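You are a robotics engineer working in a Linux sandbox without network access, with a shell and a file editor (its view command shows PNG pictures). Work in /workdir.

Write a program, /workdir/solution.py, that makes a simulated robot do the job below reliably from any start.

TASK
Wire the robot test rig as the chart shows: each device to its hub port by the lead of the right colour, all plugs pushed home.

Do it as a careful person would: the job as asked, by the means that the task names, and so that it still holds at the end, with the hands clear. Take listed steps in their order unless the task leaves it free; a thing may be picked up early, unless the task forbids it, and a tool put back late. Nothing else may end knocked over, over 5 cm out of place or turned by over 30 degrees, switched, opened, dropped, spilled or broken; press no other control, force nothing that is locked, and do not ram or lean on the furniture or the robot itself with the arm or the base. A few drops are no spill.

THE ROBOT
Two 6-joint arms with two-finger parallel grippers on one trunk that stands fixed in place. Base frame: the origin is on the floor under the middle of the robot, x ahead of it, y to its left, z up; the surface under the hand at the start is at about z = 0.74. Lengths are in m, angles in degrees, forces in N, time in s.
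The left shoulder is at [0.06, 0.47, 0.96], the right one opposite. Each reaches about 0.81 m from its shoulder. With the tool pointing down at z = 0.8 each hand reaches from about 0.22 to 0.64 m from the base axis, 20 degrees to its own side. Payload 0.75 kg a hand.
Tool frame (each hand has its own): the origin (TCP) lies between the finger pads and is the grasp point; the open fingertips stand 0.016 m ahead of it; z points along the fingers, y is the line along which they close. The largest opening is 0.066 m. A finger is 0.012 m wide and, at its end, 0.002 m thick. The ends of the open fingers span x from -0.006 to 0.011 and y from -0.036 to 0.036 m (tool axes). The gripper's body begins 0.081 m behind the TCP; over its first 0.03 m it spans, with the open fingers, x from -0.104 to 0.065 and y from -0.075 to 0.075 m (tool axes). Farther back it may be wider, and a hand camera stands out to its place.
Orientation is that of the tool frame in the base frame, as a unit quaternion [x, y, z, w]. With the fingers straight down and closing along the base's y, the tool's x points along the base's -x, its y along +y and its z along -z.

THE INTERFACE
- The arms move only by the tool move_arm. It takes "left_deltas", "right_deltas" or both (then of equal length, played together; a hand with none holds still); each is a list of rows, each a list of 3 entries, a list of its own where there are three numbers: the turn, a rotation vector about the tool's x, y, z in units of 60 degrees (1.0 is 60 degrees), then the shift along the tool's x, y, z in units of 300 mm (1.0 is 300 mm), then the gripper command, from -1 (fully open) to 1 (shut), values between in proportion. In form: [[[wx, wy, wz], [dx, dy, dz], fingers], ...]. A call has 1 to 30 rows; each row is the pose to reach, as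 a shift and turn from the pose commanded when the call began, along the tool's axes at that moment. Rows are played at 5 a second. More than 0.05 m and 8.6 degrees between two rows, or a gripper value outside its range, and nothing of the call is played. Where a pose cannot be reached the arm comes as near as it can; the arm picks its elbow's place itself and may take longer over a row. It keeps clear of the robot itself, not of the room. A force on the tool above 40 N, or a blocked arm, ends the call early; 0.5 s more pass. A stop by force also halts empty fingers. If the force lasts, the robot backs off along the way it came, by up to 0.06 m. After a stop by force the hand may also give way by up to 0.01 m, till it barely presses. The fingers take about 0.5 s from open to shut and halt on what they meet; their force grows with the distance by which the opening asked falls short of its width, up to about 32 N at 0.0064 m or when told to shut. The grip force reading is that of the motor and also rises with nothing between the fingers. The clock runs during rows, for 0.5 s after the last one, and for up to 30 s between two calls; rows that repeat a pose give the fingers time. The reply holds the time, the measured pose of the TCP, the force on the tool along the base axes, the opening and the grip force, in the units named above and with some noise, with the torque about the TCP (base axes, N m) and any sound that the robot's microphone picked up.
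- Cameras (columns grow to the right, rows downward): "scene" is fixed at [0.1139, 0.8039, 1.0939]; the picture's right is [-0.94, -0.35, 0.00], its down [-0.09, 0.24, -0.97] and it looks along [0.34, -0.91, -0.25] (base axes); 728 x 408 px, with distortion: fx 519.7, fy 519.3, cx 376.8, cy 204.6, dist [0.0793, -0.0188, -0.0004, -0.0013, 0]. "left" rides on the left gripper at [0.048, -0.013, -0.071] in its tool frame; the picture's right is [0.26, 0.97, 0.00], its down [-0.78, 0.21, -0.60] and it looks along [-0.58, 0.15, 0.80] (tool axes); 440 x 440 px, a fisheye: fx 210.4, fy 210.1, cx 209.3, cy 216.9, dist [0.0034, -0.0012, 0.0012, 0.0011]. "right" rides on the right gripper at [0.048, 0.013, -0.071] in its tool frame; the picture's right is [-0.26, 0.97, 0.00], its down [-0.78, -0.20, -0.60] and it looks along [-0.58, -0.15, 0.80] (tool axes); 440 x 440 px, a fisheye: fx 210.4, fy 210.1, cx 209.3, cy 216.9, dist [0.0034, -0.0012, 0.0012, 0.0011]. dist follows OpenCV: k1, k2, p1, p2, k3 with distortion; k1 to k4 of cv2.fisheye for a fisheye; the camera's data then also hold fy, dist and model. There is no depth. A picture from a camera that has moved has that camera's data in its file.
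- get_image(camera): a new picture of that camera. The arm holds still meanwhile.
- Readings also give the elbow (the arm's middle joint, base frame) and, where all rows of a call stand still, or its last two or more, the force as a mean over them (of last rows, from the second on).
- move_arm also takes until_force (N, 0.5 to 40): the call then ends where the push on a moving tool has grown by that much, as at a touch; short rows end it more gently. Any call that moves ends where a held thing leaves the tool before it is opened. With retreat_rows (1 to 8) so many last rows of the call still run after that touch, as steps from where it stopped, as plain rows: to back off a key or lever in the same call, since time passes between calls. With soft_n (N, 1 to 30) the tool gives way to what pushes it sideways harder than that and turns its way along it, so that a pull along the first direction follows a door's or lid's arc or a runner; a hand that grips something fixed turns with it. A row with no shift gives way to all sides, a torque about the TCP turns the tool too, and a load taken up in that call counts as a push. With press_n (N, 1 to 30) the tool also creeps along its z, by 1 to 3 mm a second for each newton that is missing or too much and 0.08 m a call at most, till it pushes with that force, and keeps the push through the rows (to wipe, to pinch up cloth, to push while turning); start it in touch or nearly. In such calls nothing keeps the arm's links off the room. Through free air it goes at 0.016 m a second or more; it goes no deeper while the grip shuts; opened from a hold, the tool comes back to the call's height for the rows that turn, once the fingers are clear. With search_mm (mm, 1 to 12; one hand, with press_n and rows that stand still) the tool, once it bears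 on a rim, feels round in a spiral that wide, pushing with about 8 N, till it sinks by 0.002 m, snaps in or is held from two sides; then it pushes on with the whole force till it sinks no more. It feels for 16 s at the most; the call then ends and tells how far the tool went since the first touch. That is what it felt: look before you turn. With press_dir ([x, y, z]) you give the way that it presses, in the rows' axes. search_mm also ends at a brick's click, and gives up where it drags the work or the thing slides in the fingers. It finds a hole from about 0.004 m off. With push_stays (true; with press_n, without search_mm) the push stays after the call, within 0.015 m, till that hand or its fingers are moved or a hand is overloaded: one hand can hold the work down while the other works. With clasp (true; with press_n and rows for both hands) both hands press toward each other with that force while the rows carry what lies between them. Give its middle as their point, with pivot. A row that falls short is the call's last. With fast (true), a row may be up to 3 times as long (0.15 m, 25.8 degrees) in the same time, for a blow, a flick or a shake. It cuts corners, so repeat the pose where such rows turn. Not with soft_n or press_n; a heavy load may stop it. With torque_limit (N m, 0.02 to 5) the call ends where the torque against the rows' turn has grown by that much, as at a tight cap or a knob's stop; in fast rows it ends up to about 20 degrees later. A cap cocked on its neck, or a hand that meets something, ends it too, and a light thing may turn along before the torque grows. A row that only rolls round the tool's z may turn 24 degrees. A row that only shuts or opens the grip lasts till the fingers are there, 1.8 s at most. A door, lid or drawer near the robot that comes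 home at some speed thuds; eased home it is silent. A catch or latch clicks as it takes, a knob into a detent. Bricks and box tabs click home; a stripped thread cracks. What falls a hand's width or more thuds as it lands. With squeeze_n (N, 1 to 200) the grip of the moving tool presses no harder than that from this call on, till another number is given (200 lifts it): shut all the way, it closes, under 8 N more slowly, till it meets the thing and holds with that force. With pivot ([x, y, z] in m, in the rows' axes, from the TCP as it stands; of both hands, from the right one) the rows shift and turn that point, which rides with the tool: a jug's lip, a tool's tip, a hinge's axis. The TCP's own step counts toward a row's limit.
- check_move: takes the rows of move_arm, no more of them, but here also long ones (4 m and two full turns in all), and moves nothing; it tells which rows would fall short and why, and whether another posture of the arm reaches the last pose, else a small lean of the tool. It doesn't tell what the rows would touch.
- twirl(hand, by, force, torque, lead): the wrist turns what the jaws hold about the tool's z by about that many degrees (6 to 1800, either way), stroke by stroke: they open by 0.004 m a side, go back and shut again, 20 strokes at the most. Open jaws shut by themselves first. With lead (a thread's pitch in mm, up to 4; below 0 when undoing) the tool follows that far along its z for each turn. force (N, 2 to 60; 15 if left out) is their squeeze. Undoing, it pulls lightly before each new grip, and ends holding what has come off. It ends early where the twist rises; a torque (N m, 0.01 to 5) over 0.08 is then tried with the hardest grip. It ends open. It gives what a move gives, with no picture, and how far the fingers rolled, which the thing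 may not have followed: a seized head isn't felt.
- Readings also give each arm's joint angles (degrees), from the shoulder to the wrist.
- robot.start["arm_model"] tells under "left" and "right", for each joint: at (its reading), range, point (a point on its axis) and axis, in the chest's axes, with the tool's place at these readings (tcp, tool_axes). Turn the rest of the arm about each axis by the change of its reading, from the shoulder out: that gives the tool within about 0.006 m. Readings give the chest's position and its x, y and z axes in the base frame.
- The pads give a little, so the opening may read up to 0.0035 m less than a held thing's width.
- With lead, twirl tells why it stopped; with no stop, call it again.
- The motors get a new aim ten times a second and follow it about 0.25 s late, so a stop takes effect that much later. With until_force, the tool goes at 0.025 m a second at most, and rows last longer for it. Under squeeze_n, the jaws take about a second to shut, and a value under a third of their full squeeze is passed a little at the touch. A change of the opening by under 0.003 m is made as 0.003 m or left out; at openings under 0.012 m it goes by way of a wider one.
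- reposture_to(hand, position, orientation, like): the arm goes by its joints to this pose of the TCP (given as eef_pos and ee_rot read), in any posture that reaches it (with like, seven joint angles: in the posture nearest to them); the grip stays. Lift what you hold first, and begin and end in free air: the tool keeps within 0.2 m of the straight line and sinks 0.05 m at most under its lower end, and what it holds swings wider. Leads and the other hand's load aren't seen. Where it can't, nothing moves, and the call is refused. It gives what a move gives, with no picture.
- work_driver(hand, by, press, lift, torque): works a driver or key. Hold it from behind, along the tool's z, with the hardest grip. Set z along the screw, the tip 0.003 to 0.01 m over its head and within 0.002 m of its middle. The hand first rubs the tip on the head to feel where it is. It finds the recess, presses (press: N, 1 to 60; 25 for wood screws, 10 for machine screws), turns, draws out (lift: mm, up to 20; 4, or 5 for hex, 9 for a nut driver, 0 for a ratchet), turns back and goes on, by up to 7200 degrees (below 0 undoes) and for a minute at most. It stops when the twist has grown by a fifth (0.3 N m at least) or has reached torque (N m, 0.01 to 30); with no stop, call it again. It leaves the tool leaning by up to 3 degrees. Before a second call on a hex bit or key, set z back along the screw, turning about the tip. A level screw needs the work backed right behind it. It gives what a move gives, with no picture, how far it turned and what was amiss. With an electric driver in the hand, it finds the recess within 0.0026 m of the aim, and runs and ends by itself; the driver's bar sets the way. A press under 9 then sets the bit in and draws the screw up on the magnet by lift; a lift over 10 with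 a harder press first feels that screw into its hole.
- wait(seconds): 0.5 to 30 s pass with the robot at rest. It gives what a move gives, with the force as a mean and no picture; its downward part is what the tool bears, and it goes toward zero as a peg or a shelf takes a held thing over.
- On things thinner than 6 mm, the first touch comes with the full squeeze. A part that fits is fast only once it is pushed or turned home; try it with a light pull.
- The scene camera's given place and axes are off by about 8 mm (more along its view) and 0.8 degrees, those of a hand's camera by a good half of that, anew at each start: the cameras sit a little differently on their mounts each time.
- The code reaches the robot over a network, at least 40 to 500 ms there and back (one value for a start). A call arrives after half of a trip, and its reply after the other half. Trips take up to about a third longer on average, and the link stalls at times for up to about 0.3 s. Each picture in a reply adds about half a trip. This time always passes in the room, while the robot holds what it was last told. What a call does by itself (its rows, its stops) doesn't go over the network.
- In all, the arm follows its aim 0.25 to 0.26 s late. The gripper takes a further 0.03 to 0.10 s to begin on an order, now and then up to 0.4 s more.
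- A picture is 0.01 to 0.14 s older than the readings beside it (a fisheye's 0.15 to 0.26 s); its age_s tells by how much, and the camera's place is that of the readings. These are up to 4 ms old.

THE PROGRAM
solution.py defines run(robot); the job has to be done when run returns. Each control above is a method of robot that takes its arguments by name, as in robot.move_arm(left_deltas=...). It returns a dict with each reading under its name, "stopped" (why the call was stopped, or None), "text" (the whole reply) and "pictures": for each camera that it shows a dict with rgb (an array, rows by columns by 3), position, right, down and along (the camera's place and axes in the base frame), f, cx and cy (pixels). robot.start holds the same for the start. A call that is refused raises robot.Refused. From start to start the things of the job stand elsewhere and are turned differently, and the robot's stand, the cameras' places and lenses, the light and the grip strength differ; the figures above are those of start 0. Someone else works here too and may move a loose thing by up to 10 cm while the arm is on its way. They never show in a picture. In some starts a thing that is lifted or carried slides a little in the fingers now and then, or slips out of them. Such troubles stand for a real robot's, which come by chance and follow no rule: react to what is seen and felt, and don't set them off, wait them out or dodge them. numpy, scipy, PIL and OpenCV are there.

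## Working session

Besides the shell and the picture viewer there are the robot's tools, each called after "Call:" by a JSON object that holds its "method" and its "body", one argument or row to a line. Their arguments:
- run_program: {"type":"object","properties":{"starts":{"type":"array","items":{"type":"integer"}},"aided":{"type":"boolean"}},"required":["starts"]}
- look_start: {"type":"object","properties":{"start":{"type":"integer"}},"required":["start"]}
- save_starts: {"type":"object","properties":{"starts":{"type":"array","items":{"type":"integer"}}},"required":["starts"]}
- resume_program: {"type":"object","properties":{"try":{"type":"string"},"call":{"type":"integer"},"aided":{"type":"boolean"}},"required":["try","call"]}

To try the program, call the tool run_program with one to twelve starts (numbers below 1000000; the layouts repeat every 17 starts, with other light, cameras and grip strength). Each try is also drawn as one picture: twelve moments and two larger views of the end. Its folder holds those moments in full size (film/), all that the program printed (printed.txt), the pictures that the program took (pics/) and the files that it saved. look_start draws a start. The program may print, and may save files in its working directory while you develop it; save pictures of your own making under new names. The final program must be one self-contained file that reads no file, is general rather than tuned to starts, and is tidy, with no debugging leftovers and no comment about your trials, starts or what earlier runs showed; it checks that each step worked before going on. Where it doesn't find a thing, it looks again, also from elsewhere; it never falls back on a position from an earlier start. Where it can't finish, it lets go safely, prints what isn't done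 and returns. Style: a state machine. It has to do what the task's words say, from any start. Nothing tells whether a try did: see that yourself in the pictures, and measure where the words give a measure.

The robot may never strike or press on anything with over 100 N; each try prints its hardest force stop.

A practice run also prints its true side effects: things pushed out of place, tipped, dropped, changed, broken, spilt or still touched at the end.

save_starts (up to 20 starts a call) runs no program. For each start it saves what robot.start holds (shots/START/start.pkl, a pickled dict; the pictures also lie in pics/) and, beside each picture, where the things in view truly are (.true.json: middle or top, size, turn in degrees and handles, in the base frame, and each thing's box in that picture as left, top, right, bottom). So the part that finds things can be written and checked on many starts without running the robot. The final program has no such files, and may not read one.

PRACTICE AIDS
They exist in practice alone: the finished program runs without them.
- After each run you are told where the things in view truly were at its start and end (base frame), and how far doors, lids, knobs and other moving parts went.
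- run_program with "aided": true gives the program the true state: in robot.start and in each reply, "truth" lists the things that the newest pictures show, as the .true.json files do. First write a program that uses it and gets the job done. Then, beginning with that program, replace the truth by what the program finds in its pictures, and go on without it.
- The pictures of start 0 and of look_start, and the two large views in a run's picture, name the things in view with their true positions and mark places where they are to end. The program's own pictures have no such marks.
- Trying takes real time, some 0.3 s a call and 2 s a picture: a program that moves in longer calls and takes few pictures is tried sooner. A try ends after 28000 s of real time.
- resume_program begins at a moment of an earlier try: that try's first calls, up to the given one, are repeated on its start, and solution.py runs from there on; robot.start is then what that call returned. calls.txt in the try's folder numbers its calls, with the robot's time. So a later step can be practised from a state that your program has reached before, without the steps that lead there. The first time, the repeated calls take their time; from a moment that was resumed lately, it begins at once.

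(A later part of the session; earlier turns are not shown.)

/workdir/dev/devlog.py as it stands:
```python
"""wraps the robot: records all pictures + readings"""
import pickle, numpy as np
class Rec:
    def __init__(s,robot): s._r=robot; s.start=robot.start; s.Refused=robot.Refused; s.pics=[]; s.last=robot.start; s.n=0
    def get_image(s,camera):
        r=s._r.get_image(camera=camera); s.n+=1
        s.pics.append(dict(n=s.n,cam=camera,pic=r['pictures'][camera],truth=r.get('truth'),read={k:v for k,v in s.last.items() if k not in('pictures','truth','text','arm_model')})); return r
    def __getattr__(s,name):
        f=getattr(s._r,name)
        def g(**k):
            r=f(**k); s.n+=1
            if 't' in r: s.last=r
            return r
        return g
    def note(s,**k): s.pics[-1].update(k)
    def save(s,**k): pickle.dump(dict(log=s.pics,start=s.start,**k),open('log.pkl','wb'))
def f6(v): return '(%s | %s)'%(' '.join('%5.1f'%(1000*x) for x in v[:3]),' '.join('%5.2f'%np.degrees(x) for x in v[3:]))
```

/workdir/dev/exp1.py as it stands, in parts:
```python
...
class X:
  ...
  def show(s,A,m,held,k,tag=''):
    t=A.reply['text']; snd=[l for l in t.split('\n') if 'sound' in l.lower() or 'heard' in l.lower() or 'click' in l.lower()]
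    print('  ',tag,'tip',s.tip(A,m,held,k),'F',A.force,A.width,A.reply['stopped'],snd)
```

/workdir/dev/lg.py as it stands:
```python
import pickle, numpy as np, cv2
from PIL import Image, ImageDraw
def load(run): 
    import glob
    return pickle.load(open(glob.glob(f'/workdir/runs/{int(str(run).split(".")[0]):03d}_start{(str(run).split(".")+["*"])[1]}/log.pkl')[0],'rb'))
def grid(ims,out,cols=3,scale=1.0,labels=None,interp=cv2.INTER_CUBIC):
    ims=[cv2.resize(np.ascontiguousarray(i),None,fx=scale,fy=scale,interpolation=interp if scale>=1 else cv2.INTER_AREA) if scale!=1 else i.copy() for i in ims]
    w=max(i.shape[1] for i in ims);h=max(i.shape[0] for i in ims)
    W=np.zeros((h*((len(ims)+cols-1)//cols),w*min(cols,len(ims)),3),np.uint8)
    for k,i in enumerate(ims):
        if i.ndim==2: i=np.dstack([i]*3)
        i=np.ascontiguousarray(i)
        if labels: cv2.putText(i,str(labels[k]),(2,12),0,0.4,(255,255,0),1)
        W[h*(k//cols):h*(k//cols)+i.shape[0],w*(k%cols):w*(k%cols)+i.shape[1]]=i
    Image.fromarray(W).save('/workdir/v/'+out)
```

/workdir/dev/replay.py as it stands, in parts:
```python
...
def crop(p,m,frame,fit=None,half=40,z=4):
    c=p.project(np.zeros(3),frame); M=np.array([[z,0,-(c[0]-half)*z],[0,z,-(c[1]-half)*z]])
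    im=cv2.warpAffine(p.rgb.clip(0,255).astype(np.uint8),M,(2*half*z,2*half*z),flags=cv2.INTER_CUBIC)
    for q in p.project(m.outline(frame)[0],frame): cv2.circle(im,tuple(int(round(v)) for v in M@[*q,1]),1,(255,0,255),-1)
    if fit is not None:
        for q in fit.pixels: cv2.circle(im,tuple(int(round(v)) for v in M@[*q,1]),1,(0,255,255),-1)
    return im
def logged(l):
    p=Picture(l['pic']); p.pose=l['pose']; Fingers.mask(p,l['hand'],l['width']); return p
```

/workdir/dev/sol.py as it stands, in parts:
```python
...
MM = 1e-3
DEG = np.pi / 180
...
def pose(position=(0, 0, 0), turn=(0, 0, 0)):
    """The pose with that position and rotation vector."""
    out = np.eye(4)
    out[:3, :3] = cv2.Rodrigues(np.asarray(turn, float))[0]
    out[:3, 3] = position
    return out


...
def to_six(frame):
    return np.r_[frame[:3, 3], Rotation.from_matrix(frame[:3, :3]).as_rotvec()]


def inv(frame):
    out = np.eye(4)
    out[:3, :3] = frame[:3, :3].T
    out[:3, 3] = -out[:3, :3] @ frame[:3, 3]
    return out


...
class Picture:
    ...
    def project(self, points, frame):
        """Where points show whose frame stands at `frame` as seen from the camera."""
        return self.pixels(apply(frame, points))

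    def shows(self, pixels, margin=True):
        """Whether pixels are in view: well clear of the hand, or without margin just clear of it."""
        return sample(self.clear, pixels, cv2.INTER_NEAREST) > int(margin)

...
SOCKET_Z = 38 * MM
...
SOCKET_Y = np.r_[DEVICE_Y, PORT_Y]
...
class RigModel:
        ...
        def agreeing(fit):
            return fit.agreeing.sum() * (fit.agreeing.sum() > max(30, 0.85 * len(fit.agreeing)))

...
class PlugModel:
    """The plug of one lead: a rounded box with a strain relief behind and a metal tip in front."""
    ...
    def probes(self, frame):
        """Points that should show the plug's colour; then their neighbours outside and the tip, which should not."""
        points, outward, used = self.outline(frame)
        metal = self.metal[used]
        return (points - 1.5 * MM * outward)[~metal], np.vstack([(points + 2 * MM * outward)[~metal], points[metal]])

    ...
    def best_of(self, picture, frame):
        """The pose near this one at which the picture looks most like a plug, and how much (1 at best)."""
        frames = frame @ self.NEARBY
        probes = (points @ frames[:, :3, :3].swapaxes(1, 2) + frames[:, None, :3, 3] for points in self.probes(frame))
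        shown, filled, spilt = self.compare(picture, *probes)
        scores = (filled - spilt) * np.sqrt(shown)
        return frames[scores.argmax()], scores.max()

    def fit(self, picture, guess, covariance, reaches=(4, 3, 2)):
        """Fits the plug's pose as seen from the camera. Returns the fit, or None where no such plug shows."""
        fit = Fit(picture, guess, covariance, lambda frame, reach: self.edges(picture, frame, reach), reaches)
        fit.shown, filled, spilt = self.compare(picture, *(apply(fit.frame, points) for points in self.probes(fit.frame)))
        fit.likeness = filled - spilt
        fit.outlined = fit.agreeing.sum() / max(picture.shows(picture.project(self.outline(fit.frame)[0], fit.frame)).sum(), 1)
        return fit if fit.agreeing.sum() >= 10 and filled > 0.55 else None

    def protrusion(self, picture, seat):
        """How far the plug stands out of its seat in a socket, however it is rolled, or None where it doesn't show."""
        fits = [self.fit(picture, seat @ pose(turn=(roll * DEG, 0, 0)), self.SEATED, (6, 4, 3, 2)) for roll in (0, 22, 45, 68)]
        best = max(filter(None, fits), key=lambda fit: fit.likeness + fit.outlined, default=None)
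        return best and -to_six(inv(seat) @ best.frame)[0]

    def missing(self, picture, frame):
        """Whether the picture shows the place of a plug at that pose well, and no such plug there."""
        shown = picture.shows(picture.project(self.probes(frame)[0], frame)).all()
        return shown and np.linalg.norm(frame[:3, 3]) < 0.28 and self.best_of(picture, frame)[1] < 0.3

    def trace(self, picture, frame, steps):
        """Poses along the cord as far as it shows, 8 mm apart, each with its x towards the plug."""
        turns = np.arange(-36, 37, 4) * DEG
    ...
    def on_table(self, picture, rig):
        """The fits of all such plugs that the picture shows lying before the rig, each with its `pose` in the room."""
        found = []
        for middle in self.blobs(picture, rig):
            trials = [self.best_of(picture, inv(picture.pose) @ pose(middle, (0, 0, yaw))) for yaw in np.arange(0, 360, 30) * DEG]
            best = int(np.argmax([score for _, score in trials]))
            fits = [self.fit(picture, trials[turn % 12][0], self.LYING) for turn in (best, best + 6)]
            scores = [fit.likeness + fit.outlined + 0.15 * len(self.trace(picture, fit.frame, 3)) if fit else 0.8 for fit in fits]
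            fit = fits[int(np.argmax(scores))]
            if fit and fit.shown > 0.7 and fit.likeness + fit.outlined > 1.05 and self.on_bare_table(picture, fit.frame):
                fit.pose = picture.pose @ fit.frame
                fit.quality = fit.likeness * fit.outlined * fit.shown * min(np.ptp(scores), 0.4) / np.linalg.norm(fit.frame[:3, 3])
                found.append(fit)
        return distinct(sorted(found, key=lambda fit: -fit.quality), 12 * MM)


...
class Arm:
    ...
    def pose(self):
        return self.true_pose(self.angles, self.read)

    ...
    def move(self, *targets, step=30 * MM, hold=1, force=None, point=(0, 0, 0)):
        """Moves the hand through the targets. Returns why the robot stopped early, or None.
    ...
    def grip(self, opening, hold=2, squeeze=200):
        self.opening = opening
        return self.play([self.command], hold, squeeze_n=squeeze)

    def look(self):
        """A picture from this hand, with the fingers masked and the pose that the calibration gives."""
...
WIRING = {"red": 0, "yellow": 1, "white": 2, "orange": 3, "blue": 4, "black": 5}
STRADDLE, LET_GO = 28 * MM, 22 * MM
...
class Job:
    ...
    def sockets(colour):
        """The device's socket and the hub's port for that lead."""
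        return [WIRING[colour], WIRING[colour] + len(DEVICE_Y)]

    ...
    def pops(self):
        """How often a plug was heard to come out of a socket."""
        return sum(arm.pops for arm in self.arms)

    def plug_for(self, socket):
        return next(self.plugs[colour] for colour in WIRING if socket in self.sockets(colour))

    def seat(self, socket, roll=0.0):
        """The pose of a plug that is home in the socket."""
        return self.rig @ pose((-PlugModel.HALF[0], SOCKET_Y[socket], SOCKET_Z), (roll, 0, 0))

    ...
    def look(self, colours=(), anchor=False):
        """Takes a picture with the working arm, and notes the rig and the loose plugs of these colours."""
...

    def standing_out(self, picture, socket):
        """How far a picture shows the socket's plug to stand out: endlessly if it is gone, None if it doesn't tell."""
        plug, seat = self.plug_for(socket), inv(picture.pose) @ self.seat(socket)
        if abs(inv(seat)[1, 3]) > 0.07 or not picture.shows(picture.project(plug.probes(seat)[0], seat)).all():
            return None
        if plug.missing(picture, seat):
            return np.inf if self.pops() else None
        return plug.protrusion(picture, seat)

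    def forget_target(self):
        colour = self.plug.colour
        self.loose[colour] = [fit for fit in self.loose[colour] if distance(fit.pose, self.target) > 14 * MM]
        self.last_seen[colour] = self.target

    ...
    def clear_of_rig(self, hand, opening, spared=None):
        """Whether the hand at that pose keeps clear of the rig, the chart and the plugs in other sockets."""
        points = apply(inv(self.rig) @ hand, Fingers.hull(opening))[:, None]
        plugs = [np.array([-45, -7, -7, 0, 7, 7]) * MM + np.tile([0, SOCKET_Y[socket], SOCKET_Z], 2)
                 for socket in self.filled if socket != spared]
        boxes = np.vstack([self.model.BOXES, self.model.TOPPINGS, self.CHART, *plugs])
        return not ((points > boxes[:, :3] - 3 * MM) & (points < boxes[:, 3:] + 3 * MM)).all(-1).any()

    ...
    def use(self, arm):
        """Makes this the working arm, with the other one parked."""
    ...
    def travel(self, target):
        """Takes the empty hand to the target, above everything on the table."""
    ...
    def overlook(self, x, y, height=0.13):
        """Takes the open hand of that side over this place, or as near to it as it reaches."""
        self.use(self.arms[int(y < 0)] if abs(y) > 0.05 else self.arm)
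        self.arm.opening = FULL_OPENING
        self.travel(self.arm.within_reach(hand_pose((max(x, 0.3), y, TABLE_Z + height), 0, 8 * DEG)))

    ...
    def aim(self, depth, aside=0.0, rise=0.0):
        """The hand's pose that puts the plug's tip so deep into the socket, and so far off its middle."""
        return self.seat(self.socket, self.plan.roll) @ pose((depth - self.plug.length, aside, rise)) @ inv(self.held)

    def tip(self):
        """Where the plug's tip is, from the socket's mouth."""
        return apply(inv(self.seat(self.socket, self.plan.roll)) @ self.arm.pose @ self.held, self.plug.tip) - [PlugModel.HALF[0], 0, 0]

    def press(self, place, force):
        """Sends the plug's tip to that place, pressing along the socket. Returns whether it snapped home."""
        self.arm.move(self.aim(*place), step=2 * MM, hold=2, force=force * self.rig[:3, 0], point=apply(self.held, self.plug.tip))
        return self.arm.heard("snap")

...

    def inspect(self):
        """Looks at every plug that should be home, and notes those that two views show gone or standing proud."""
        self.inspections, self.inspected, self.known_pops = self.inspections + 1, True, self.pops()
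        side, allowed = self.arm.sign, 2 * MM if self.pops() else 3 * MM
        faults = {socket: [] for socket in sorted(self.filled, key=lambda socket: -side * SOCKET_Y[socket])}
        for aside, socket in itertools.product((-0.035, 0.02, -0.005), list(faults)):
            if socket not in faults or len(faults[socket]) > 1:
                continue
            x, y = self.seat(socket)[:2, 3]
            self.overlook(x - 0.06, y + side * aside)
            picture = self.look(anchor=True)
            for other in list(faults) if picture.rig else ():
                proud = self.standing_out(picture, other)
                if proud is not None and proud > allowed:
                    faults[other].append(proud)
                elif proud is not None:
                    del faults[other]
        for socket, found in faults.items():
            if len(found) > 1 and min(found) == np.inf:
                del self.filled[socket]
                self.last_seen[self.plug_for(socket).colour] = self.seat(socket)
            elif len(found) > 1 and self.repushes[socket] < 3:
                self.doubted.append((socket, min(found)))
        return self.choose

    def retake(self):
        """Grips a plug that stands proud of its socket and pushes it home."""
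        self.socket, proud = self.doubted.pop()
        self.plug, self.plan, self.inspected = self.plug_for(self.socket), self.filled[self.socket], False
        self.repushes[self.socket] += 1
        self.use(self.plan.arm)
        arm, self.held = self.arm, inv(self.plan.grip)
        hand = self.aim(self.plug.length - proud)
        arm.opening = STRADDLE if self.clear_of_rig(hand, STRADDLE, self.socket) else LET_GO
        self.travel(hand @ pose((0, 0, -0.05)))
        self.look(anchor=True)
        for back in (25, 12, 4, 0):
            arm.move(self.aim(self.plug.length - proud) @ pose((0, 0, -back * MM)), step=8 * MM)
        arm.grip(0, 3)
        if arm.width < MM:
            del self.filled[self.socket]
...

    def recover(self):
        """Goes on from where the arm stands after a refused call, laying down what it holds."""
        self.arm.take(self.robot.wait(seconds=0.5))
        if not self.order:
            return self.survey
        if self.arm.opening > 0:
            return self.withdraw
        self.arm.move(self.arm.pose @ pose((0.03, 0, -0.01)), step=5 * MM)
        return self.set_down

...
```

```bash
cd /workdir/dev; cat > t_ins2.py <<'EOF'
from replay import *
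import sys
np.set_printoptions(precision=1,suppress=True,linewidth=200)
WIR=list(WIRING); ims=[];lab=[]
for run,k,rng in eval(sys.argv[1]):
    L=load(run)
    for i,l in enumerate(L['log']):
        if l.get('tag')!='inspect' or not l['rigfit'] or k not in l['filled'] or not rng[0]<=i<=rng[1]: continue
        p=logged(l); m=PlugModel(WIR[k%6]); seat=inv(p.pose)@l['rig']@pose((-.013,SOCKET_Y[k],SOCKET_Z))
        if abs(inv(seat)[1,3])<.07 and p.shows(p.project(m.probes(seat)[0],seat)).all():
            fits=[m.fit(p,seat@pose(turn=(r*DEG,0,0)),m.SEATED,(6,4,3,2)) for r in (0,22,45,68)]
            f=max(filter(None,fits),key=lambda f:f.likeness+f.outlined,default=None)
            x=to_six(inv(seat)@f.frame)[0]*1000 if f else np.nan
            print(run,i,k,'x %.1f'%x,f and (round(f.likeness,2),round(f.outlined,2)),'best_of %.2f'%m.best_of(p,seat)[1],inv(seat)[:3,3]*1000)
            ims.append(crop(p,m,f.frame if f else seat,f,36,4)); lab.append('%s %d k%d %.1f'%(run,i,k,x))
grid(ims[:20],'a.png',cols=5,labels=lab[:20])
EOF
python t_ins2.py "[('33.58',6,(0,999)),('33.58',1,(0,999)),('33.59',10,(0,999)),('33.56',7,(120,999)),('33.56',11,(120,999))]"
```

```text
33.58 121 6 x -7.2 (np.float64(0.55), np.float64(0.71)) best_of 0.62 [-142.2  -24.4  157.5]
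33.58 122 6 x -2.0 (np.float64(0.58), np.float64(0.45)) best_of 0.73 [-111.2   21.3  163.4]
33.58 123 1 x -0.4 (np.float64(0.53), np.float64(0.34)) best_of 0.41 [-114.4   18.5  164.6]
33.59 85 10 x 3.2 (np.float64(0.47), np.float64(0.5)) best_of 0.79 [-116.5  -24.7  157.2]
33.59 111 10 x 2.8 (np.float64(0.5), np.float64(0.51)) best_of 0.86 [-117.3  -26.7  158.6]
33.59 135 10 x -2.4 (np.float64(0.7), np.float64(0.59)) best_of 0.88 [-113.6  -10.7  160.3]
33.59 136 10 x 1.1 (np.float64(0.53), np.float64(0.63)) best_of 0.83 [-118.3  -24.8  160.3]
33.59 177 10 x 3.2 (np.float64(0.48), np.float64(0.57)) best_of 0.85 [-117.3  -25.9  156. ]
33.56 123 7 x nan None best_of 0.35 [-109.  -45.  162.]
33.56 127 7 x -2.1 (np.float64(0.27), np.float64(0.21)) best_of 0.37 [-111.7   11.2  161.1]
33.56 129 7 x nan None best_of 0.35 [-111.2  -13.1  160.2]
33.56 139 7 x nan None best_of 0.34 [-109.1  -43.5  161.6]
33.56 144 7 x nan None best_of 0.32 [-111.5   10.8  159.1]
33.56 146 7 x nan None best_of 0.31 [-112.6  -16.3  160.2]
33.56 152 7 x nan None best_of 0.32 [-110.8  -41.3  159.9]
33.56 156 7 x nan None best_of 0.31 [-109.8   10.3  159.9]
33.56 157 7 x nan None best_of 0.34 [-108.9  -14.3  161.5]
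33.56 125 11 x 3.1 (np.float64(0.26), np.float64(0.19)) best_of 0.65 [-109.7  -23.5  162.5]
33.56 145 11 x -1.9 (np.float64(0.2), np.float64(0.2)) best_of 0.66 [-134.8   38.7  156.8]
33.56 154 11 x 3.1 (np.float64(0.33), np.float64(0.26)) best_of 0.63 [-109.3  -24.2  159.8]
```

View /workdir/v/a.png

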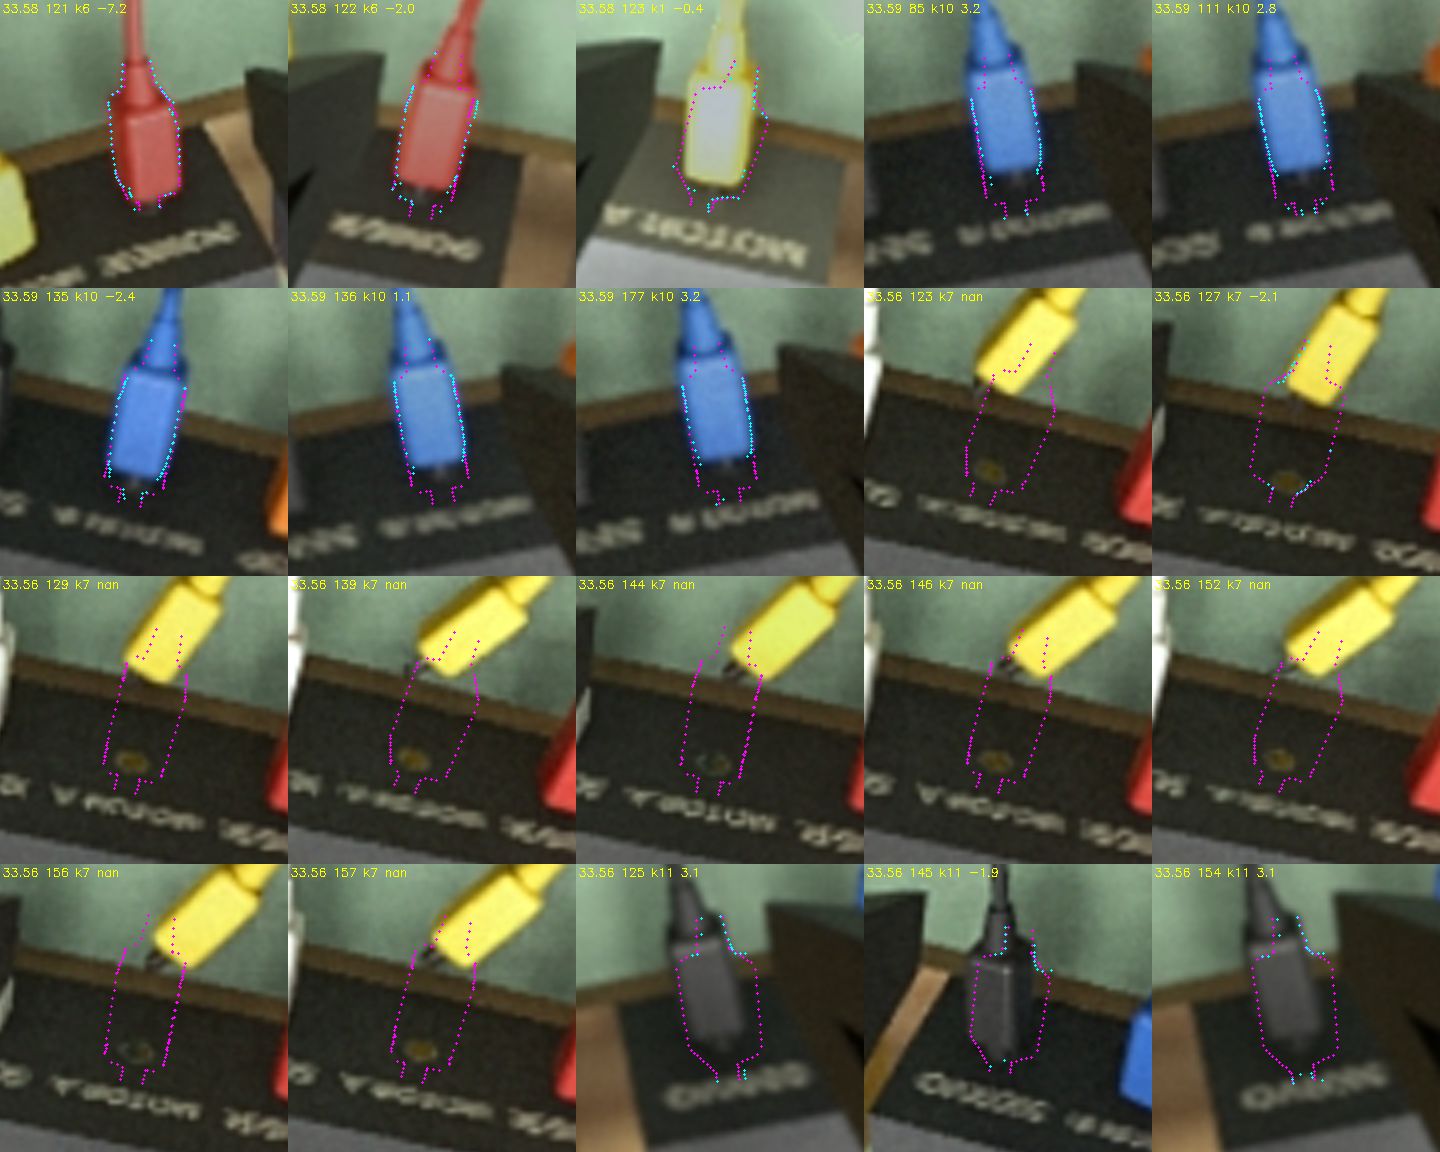

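```bash
cd /workdir/dev; nproc; cat > t_ins3.py <<'EOF'
from replay import *
import glob,os,sys,multiprocessing as mp
WIR=list(WIRING)
def work(d):
    n,st=os.path.basename(d).split('_start'); n=int(n); out=[]
    L=load('%d.%s'%(n,st))
    for i,l in enumerate(L['log']):
        if l.get('tag')!='inspect' or not l['rigfit']: continue
        p=logged(l)
        for k in l['filled']:
            m=PlugModel(WIR[k%6]); W=l['rig']@pose((-.013,SOCKET_Y[k],SOCKET_Z)); seat=inv(p.pose)@W
            if abs(inv(seat)[1,3])<.07 and p.shows(p.project(m.probes(seat)[0],seat)).all():
                tr=[t for t in l.get('truth') or [] if t['name']==m.colour+' plug' and abs(t['centre'][1]-W[1,3])<.04 and abs(t['centre'][0]-W[0,3])<.05]
                tr=min(tr,key=lambda t:np.linalg.norm(np.array(t['centre'])-W[:3,3]))['centre'] if tr else None
                rows=[]
                for out_ in (0,3,6,9):
                    for r in (0,22,45,68):
                        f=m.fit(p,seat@pose((-out_*MM,0,0),(r*DEG,0,0)),m.SEATED,(4,3,2))
                        if f: rows.append((out_,r,-to_six(inv(seat)@f.frame)[0]*1000,f.likeness,f.outlined,f.agreeing.sum()))
                out.append(dict(run='%d.%s'%(n,st),i=i,k=k,truth=tr,W=W,rows=np.array(rows),best_of=m.best_of(p,seat)[1],eye=inv(seat)[:3,3]))
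    return out
if __name__=='__main__':
    ds=[d for d in sorted(glob.glob('/workdir/runs/0[2-9][0-9]_start*')) if int(os.path.basename(d)[:3])>=23 and os.path.exists(d+'/log.pkl')]
    with mp.Pool(os.cpu_count()) as P: R=sum(P.map(work,ds,1),[])
    pickle.dump(R,open('/tmp/ins3.pkl','wb')); print(len(ds),len(R))
EOF
time OMP_NUM_THREADS=1 OPENBLAS_NUM_THREADS=1 python t_ins3.py; cat devlog.py | head -40
```

```text
2
28 555
"""wraps the robot: records all pictures + readings"""
import pickle, numpy as np
class Rec:
    def __init__(s,robot): s._r=robot; s.start=robot.start; s.Refused=robot.Refused; s.pics=[]; s.last=robot.start; s.n=0
    def get_image(s,camera):
        r=s._r.get_image(camera=camera); s.n+=1
        s.pics.append(dict(n=s.n,cam=camera,pic=r['pictures'][camera],truth=r.get('truth'),read={k:v for k,v in s.last.items() if k not in('pictures','truth','text','arm_model')})); return r
    def __getattr__(s,name):
        f=getattr(s._r,name)
        def g(**k):
            r=f(**k); s.n+=1
            if 't' in r: s.last=r
            return r
        return g
    def note(s,**k): s.pics[-1].update(k)
    def save(s,**k): pickle.dump(dict(log=s.pics,start=s.start,**k),open('log.pkl','wb'))
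def f6(v): return '(%s | %s)'%(' '.join('%5.1f'%(1000*x) for x in v[:3]),' '.join('%5.2f'%np.degrees(x) for x in v[3:]))
real	1m15.609s
user	2m16.504s
sys	0m2.460s
```

```bash
cd /workdir/dev; cat > t_ins4.py <<'EOF'
import pickle,numpy as np,collections
np.set_printoptions(precision=2,suppress=True,linewidth=200)
R=pickle.load(open('/tmp/ins3.pkl','rb')); C=['red','yellow','white','orange','blue','black']
S=collections.defaultdict(list)
for r in R:
    c=C[r['k']%6]; t=r['truth']; rows=r['rows']
    if t is None: lab='?'
    elif t[2]<.77: lab='gone'
    else:
        home=min((.475,.525),key=lambda h:abs(h-t[0]))+(.002 if c in('white','orange') else 0); lab=round((home-t[0])*1000)
    b=rows[np.argmax(rows[:,3]+rows[:,4])] if len(rows) else np.full(6,np.nan)
    r['lab']=lab; r['b']=b
    if lab in(0,1,-1,'?') and abs(b[2])<2: S[c,r['k']>5].append((b[2],b[3]+b[4],r['best_of']))
    else: print(r['run'],r['i'],r['k'],c,'truth',lab,'fit',b,'bo %.2f'%r['best_of'],(r['eye']*1000).round())
for k,v in sorted(S.items()):
    v=np.array(v); print(k,len(v),np.percentile(v[:,0],[0,10,50,90,100]),np.percentile(v[:,1],[0,10,50,100]),np.percentile(v[:,2],[0,10,50]))
EOF
python t_ins4.py
```

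```text
24.35 131 6 red truth 1 fit [ 6.   68.    4.42  0.51  0.7  39.  ] bo 0.63 [-142.  -54.  160.]
24.35 131 7 yellow truth 1 fit [ 0.   45.    3.31  0.34  0.37 22.  ] bo 0.51 [-142.  -14.  160.]
24.35 135 6 red truth 1 fit [ 9.   68.    3.1   0.71  0.83 38.  ] bo 0.81 [-142.  -34.  162.]
24.35 135 7 yellow truth 1 fit [ 6.   45.    3.23  0.26  0.27 16.  ] bo 0.32 [-142.    6.  162.]
24.35 141 6 red truth 1 fit [ 6.   68.    4.01  0.53  0.76 41.  ] bo 0.66 [-141.  -55.  162.]
24.35 141 7 yellow truth 1 fit [ 0.   45.    2.81  0.26  0.42 25.  ] bo 0.48 [-141.  -15.  162.]
26.41 98 1 yellow truth 1 fit [ 3.   68.    2.1   0.3   0.67 51.  ] bo 0.58 [-120.   21.  161.]
26.42 99 9 orange truth 0 fit [ 0.   68.    2.34  0.36  0.35 23.  ] bo 0.44 [-112.  -11.  158.]
26.43 103 7 yellow truth 0 fit [ 3.   45.    2.26  0.49  0.24 15.  ] bo 0.62 [-118.   25.  145.]
26.44 105 9 orange truth 0 fit [ 3.   68.    2.    0.27  0.3  19.  ] bo 0.47 [-118.  -14.  155.]
26.44 106 9 orange truth 0 fit [ 9.   68.    7.99  0.31  0.19 12.  ] bo 0.49 [-156.  -47.  146.]
26.45 103 7 yellow truth 1 fit [ 9.   45.    3.62  0.5   0.46 27.  ] bo 0.53 [-143.  -13.  158.]
26.45 107 7 yellow truth 1 fit [ 9.   45.    6.23  0.43  0.19 11.  ] bo 0.54 [-144.    4.  151.]
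26.47 104 7 yellow truth 0 fit [ 3.   45.    2.26  0.52  0.25 15.  ] bo 0.56 [-125.   -8.  163.]
31.110 97 9 orange truth 0 fit [ 3.   68.    2.99  0.38  0.31 20.  ] bo 0.50 [-116.  -11.  154.]
31.120 102 6 red truth 1 fit [ 0.   68.    2.14  0.52  0.79 48.  ] bo 0.63 [-127.  -36.  154.]
31.120 106 7 yellow truth 0 fit [ 6.   45.    2.57  0.33  0.42 25.  ] bo 0.54 [-136.  -20.  161.]
31.154 154 6 red truth 1 fit [ 3.   68.    2.16  0.65  0.75 45.  ] bo 0.66 [-136.  -36.  150.]
31.154 157 3 orange truth 0 fit [nan nan nan nan nan nan] bo 0.30 [-115.  -17.  157.]
31.154 159 9 orange truth 0 fit [ 6.    0.    4.28  0.27  0.33 29.  ] bo 0.43 [-109.   38.  148.]
31.154 160 3 orange truth 0 fit [nan nan nan nan nan nan] bo 0.30 [-116.   37.  156.]
31.154 161 3 orange truth 0 fit [nan nan nan nan nan nan] bo 0.25 [-114.   14.  150.]
32.53 87 5 black truth ? fit [nan nan nan nan nan nan] bo 0.18 [-118.   52.  160.]
32.53 91 5 black truth ? fit [nan nan nan nan nan nan] bo 0.16 [-118.   -3.  159.]
32.53 105 11 black truth ? fit [nan nan nan nan nan nan] bo 0.22 [-115.   49.  158.]
32.53 107 11 black truth ? fit [ 6.   68.    8.4   0.13  0.26 16.  ] bo 0.18 [-120.   -2.  157.]
32.53 176 6 red truth 1 fit [ 0.   22.    2.06  0.67  0.79 66.  ] bo 0.77 [-118.   23.  161.]
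32.53 178 11 black truth ? fit [nan nan nan nan nan nan] bo 0.21 [-116.   64.  153.]
32.53 179 11 black truth ? fit [nan nan nan nan nan nan] bo 0.19 [-119.  -19.  160.]
32.53 184 5 black truth ? fit [nan nan nan nan nan nan] bo 0.18 [-117.   54.  158.]
32.53 185 4 blue truth 6 fit [ 9.    0.    5.54  0.89  0.62 41.  ] bo 0.90 [-115.   52.  159.]
32.53 187 10 blue truth ? fit [nan nan nan nan nan nan] bo 0.00 [-117.   53.  157.]
32.53 188 6 red truth 1 fit [ 0.   68.    2.69  0.68  0.69 43.  ] bo 0.74 [-118.  -59.  161.]
32.53 191 5 black truth ? fit [nan nan nan nan nan nan] bo 0.17 [-118.   -2.  161.]
32.53 192 4 blue truth 6 fit [ 6.    0.    5.85  0.92  0.68 51.  ] bo 0.89 [-118.   -1.  160.]
32.53 193 10 blue truth ? fit [nan nan nan nan nan nan] bo 0.00 [-118.   -5.  156.]
32.53 196 4 blue truth gone fit [nan nan nan nan nan nan] bo 0.18 [-119.   53.  159.]
32.53 199 6 red truth 1 fit [ 6.   68.    2.28  0.56  0.69 52.  ] bo 0.70 [-114.  -18.  160.]
32.53 202 4 blue truth gone fit [nan nan nan nan nan nan] bo 0.08 [-119.   -4.  161.]
32.53 244 6 red truth 1 fit [ 3.   68.    2.05  0.66  0.65 46.  ] bo 0.69 [-116.  -19.  157.]
32.54 110 3 orange truth gone fit [nan nan nan nan nan nan] bo 0.09 [-116.   50.  158.]
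32.54 114 3 orange truth gone fit [nan nan nan nan nan nan] bo 0.09 [-114.   -4.  156.]
33.56 57 5 black truth ? fit [nan nan nan nan nan nan] bo 0.33 [-113.   48.  162.]
33.56 61 5 black truth ? fit [nan nan nan nan nan nan] bo 0.37 [-111.   -6.  159.]
33.56 62 5 black truth ? fit [nan nan nan nan nan nan] bo 0.41 [-111.   18.  162.]
33.56 72 5 black truth ? fit [nan nan nan nan nan nan] bo 0.19 [-114.   48.  160.]
33.56 74 10 blue truth 6 fit [ 9.    0.    7.56  0.72  0.78 50.  ] bo 0.67 [-114.   10.  161.]
33.56 74 11 black truth ? fit [nan nan nan nan nan nan] bo 0.08 [-114.   50.  161.]
33.56 75 10 blue truth 6 fit [ 6.    0.    7.72  0.63  0.81 50.  ] bo 0.62 [-133.   16.  157.]
33.56 75 11 black truth ? fit [nan nan nan nan nan nan] bo 0.12 [-133.   56.  157.]
33.56 77 5 black truth ? fit [nan nan nan nan nan nan] bo 0.18 [-111.   -4.  161.]
33.56 123 7 yellow truth gone fit [ 9.    0.   12.    0.26  0.2  13.  ] bo 0.35 [-109.  -45.  162.]
33.56 125 11 black truth ? fit [ 3.    0.    5.63  0.69  0.46 36.  ] bo 0.65 [-110.  -23.  163.]
33.56 126 4 blue truth 6 fit [ 6.   22.    5.52  0.79  0.81 63.  ] bo 0.78 [-112.  -19.  162.]
33.56 127 7 yellow truth gone fit [ 0.   22.    2.18  0.29  0.22 14.  ] bo 0.37 [-112.   11.  161.]
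33.56 128 4 blue truth 6 fit [ 3.   22.    5.02  0.86  0.76 48.  ] bo 0.87 [-111.   36.  158.]
33.56 129 7 yellow truth gone fit [ 0.   22.    2.15  0.27  0.26 17.  ] bo 0.35 [-111.  -13.  160.]
33.56 137 1 yellow truth 6 fit [ 3.   68.    5.84  0.68  0.56 37.  ] bo 0.69 [-111.  -47.  163.]
33.56 139 7 yellow truth gone fit [ 9.    0.   12.96  0.22  0.17 15.  ] bo 0.34 [-109.  -44.  162.]
33.56 143 1 yellow truth 6 fit [ 6.    0.    6.81  0.55  0.71 61.  ] bo 0.69 [-110.   10.  162.]
33.56 144 7 yellow truth gone fit [nan nan nan nan nan nan] bo 0.32 [-111.   11.  159.]
33.56 145 11 black truth ? fit [ 9.    0.    6.75  0.62  0.36 23.  ] bo 0.66 [-135.   39.  157.]
33.56 146 7 yellow truth gone fit [ 9.    0.    9.16  0.26  0.18 12.  ] bo 0.31 [-113.  -16.  160.]
33.56 152 7 yellow truth gone fit [ 9.   22.   15.16  0.43  0.29 22.  ] bo 0.32 [-111.  -41.  160.]
33.56 154 11 black truth ? fit [ 6.   22.    5.4   0.64  0.47 35.  ] bo 0.63 [-109.  -24.  160.]
33.56 156 7 yellow truth gone fit [nan nan nan nan nan nan] bo 0.31 [-110.   10.  160.]
33.56 157 7 yellow truth gone fit [ 9.    0.    8.48  0.29  0.24 21.  ] bo 0.34 [-109.  -14.  162.]
33.57 57 11 black truth ? fit [nan nan nan nan nan nan] bo 0.30 [-116.   52.  168.]
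33.57 59 11 black truth ? fit [ 9.   22.    7.79  0.22  0.26 18.  ] bo 0.28 [-119.   -6.  161.]
33.57 64 5 black truth ? fit [nan nan nan nan nan nan] bo 0.15 [-118.   49.  167.]
33.57 67 5 black truth ? fit [nan nan nan nan nan nan] bo 0.31 [-118.   -5.  163.]
33.57 68 5 black truth ? fit [nan nan nan nan nan nan] bo 0.26 [-120.   21.  166.]
33.57 106 0 red truth gone fit [nan nan nan nan nan nan] bo 0.32 [-114.  -50.  147.]
33.57 109 9 orange truth 0 fit [ 6.   45.    2.47  0.32  0.38 24.  ] bo 0.43 [-136.   17.  145.]
33.57 113 0 red truth gone fit [nan nan nan nan nan nan] bo 0.31 [-115.    4.  148.]
33.57 115 0 red truth gone fit [nan nan nan nan nan nan] bo 0.33 [-113.  -23.  146.]
33.57 121 0 red truth ? fit [nan nan nan nan nan nan] bo 0.00 [-114.  -52.  150.]
33.57 123 7 yellow truth gone fit [nan nan nan nan nan nan] bo 0.10 [-113.  -13.  147.]
33.57 124 7 yellow truth gone fit [nan nan nan nan nan nan] bo 0.11 [-125.  -37.  145.]
33.57 128 0 red truth ? fit [nan nan nan nan nan nan] bo 0.00 [-115.    3.  147.]
33.57 129 7 yellow truth gone fit [nan nan nan nan nan nan] bo 0.12 [-124.  -62.  146.]
33.58 121 6 red truth 6 fit [ 9.    0.    7.44  0.56  0.71 45.  ] bo 0.62 [-142.  -24.  158.]
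33.58 122 6 red truth 6 fit [ 6.   22.    7.3   0.58  0.81 58.  ] bo 0.73 [-111.   21.  163.]
33.58 123 1 yellow truth 6 fit [ 3.    0.    3.1   0.46  0.28 24.  ] bo 0.41 [-114.   19.  165.]
33.59 82 6 red truth gone fit [nan nan nan nan nan nan] bo 0.31 [-115.   25.  160.]
33.59 83 6 red truth gone fit [nan nan nan nan nan nan] bo 0.24 [-116.  -48.  160.]
33.59 85 10 blue truth 6 fit [ 9.    0.    7.43  0.62  0.74 62.  ] bo 0.79 [-117.  -25.  157.]
33.59 88 6 red truth gone fit [nan nan nan nan nan nan] bo 0.34 [-118.    8.  159.]
33.59 89 6 red truth gone fit [nan nan nan nan nan nan] bo 0.34 [-115.  -19.  160.]
33.59 107 1 yellow truth gone fit [nan nan nan nan nan nan] bo 0.11 [-113.  -49.  160.]
33.59 109 6 red truth ? fit [nan nan nan nan nan nan] bo 0.00 [-113.  -48.  159.]
33.59 109 7 yellow truth 5 fit [ 6.   22.    5.96  0.48  0.42 32.  ] bo 0.60 [-113.   -8.  159.]
33.59 111 10 blue truth 6 fit [ 9.    0.    7.45  0.69  0.72 61.  ] bo 0.86 [-117.  -27.  159.]
33.59 114 1 yellow truth gone fit [nan nan nan nan nan nan] bo 0.29 [-119.    6.  160.]
33.59 115 6 red truth ? fit [nan nan nan nan nan nan] bo 0.00 [-115.    7.  159.]
33.59 132 0 red truth ? fit [nan nan nan nan nan nan] bo 0.00 [-117.  -49.  159.]
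33.59 134 7 yellow truth ? fit [nan nan nan nan nan nan] bo 0.13 [-116.  -48.  156.]
33.59 135 10 blue truth 6 fit [ 6.   22.    7.23  0.79  0.72 56.  ] bo 0.88 [-114.  -11.  160.]
33.59 136 10 blue truth 6 fit [ 6.   22.    6.88  0.67  0.79 60.  ] bo 0.83 [-118.  -25.  160.]
33.59 139 0 red truth ? fit [nan nan nan nan nan nan] bo 0.00 [-119.    6.  161.]
33.59 140 7 yellow truth ? fit [nan nan nan nan nan nan] bo 0.09 [-116.    8.  156.]
33.59 177 10 blue truth 6 fit [ 6.    0.    7.38  0.66  0.77 65.  ] bo 0.85 [-117.  -26.  156.]
('black', False) 36 [0.03 0.49 0.77 1.1  1.47] [1.09 1.13 1.18 1.34] [0.8  0.82 0.89]
('black', True) 34 [-0.02  0.78  1.11  1.63  1.95] [0.59 0.86 0.95 1.1 ] [0.33 0.45 0.54]
('blue', False) 35 [-0.18  0.38  0.78  0.96  1.45] [1.37 1.43 1.52 1.82] [0.76 0.82 0.89]
('blue', True) 38 [-0.16  0.54  0.96  1.22  1.54] [1.36 1.5  1.68 1.86] [0.55 0.72 0.8 ]
('orange', False) 44 [0.1  0.26 0.77 1.31 1.49] [0.92 1.29 1.4  1.66] [0.52 0.75 0.81]
('orange', True) 45 [-0.22  0.49  0.82  1.25  1.97] [0.36 0.76 0.95 1.34] [0.42 0.47 0.52]
('red', False) 36 [-0.04  0.34  0.75  1.06  1.61] [1.49 1.55 1.68 1.84] [0.83 0.89 0.92]
('red', True) 37 [0.07 0.51 0.81 1.36 1.68] [0.88 1.03 1.23 1.57] [0.58 0.63 0.69]
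('white', False) 41 [0.08 0.2  0.75 1.1  1.47] [1.5  1.61 1.71 1.96] [0.72 0.78 0.84]
('white', True) 51 [0.26 0.44 0.8  1.26 1.66] [1.34 1.7  1.81 1.94] [0.53 0.59 0.8 ]
('yellow', False) 30 [0.08 0.29 0.64 1.04 1.5 ] [0.74 0.85 1.09 1.61] [0.53 0.56 0.6 ]
('yellow', True) 26 [0.17 0.5  1.   1.65 1.82] [0.62 0.66 0.85 1.36] [0.47 0.51 0.55]
```

```bash
cd /workdir/dev; python - <<'EOF'
import re
p='parts/b_zplug.py'; s=open(p).read()
old=s[s.index('    def protrusion('):s.index('    def missing(')]
new='''    def protrusion(self, picture, seat):
        """How far the plug stands out of its seat in a socket, however it is rolled, or None where it doesn't show."""
        if abs(inv(seat)[1, 3]) > 0.07 or not self.in_view(picture, seat):
            return None
        guesses = (seat @ pose((-out * MM, 0, 0), (roll * DEG, 0, 0)) for out in (0, 3, 6, 9) for roll in (0, 22, 45, 68))
        fits = filter(None, (self.fit(picture, guess, self.SEATED) for guess in guesses))
        best = max((fit for fit in fits if fit.match > 0.6), key=lambda fit: fit.match, default=None)
        return best and -to_six(inv(seat) @ best.frame)[0]

    def in_view(self, picture, frame):
        return picture.shows(picture.project(self.probes(frame)[0], frame)).all()

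'''
s=s.replace(old,new)
s=s.replace('''        shown = picture.shows(picture.project(self.probes(frame)[0], frame)).all()
        return shown and np.linalg.norm(frame[:3, 3]) < 0.28 and self.best_of(picture, frame)[1] < 0.3''','''        return self.in_view(picture, frame) and np.linalg.norm(frame[:3, 3]) < 0.28 and self.best_of(picture, frame)[1] < 0.3''')
s=s.replace('''        return fit if fit.agreeing.sum() >= 10 and filled''','''        fit.match = fit.likeness + fit.outlined
        return fit if fit.agreeing.sum() >= 10 and filled''')
s=s.replace("scores = [fit.likeness + fit.outlined + 0.15","scores = [fit.match + 0.15").replace("fit.likeness + fit.outlined > 1.05","fit.match > 1.05")
open(p,'w').write(s)
p='parts/d_job.py'; s=open(p).read()
old=s[s.index('    def standing_out('):s.index('    def forget_target(')]
s=s.replace(old,'')
old=s[s.index('    def inspect('):s.index('    def recover(')]
new='''    def inspect(self):
        """Looks at every plug that should be home, and doubts those that no view shows right in their sockets."""
        self.inspections, self.inspected, self.known_pops = self.inspections + 1, True, self.pops()
        side = self.arm.sign
        unproven = {socket: [] for socket in sorted(self.filled, key=lambda socket: -side * SOCKET_Y[socket])}
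        for aside, socket in itertools.product((-0.035, 0.02, -0.005), list(unproven)):
            if socket not in unproven:
                continue
            x, y = self.seat(socket)[:2, 3]
            self.overlook(x - 0.06, y + side * aside)
            picture = self.look(anchor=True)
            for other in list(unproven) if picture.rig else ():
                proud = self.plug_for(other).protrusion(picture, inv(picture.pose) @ self.seat(other))
                if proud is not None and proud < 2.5 * MM:
                    del unproven[other]
                elif proud is not None:
                    unproven[other].append(proud)
        self.doubted = [(socket, min(found + [5 * MM])) for socket, found in unproven.items() if self.repushes[socket] < 2 + self.pops()]
        return self.choose

    def retake(self):
        """Grips a doubted plug and pushes it home. Where the fingers find none, the socket is open again."""
        self.socket, proud = self.doubted.pop()
        self.plug, self.plan, self.inspected = self.plug_for(self.socket), self.filled[self.socket], False
        self.repushes[self.socket] += 1
        self.use(self.plan.arm)
        arm, self.held = self.arm, inv(self.plan.grip)
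        hand = self.aim(self.plug.length - proud)
        arm.opening = STRADDLE if self.clear_of_rig(hand, STRADDLE, self.socket) else LET_GO
        self.travel(hand @ pose((0, 0, -0.05)))
        self.look(anchor=True)
        for back in (25, 12, 4, 0):
            arm.move(self.aim(self.plug.length - proud) @ pose((0, 0, -back * MM)), step=8 * MM)
        arm.grip(0, 3)
        if arm.width < 9 * MM:
            del self.filled[self.socket]
            return self.release
        line = self.tip()[1:]
        for force in self.PUSHES:
            self.press((min(self.tip()[0] + 2 * MM, self.plug.length), *line), force)
        return self.release

'''
s=s.replace(old,new)
open(p,'w').write(s)
EOF
sh build.sh; grep -n "likeness" sol.py; sed -n '/def release/,/def set_down/p' sol.py
```

```text
530:        fit.likeness = filled - spilt
532:        fit.match = fit.likeness + fit.outlined
621:                fit.quality = fit.likeness * fit.outlined * fit.shown * min(np.ptp(scores), 0.4) / np.linalg.norm(fit.frame[:3, 3])
    def release(self):
        """Eases the push, lets the plug go, backs away and looks at it."""
        arm, place = self.arm, self.seat(self.socket)[:3, 3]
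        self.last_seen[self.plug.colour] = self.seat(self.socket)
        self.press(self.tip(), 5)
        arm.grip(LET_GO, 2)
        arm.move(arm.pose @ pose((0, 0, -0.04)), step=10 * MM)
        arm.opening = FULL_OPENING
        self.travel(arm.within_reach(hand_pose((place[0] - 0.07, place[1], TABLE_Z + 0.13), 0, 10 * DEG)))
        self.look(self.pending())
        return self.choose

    def set_down(self):
```

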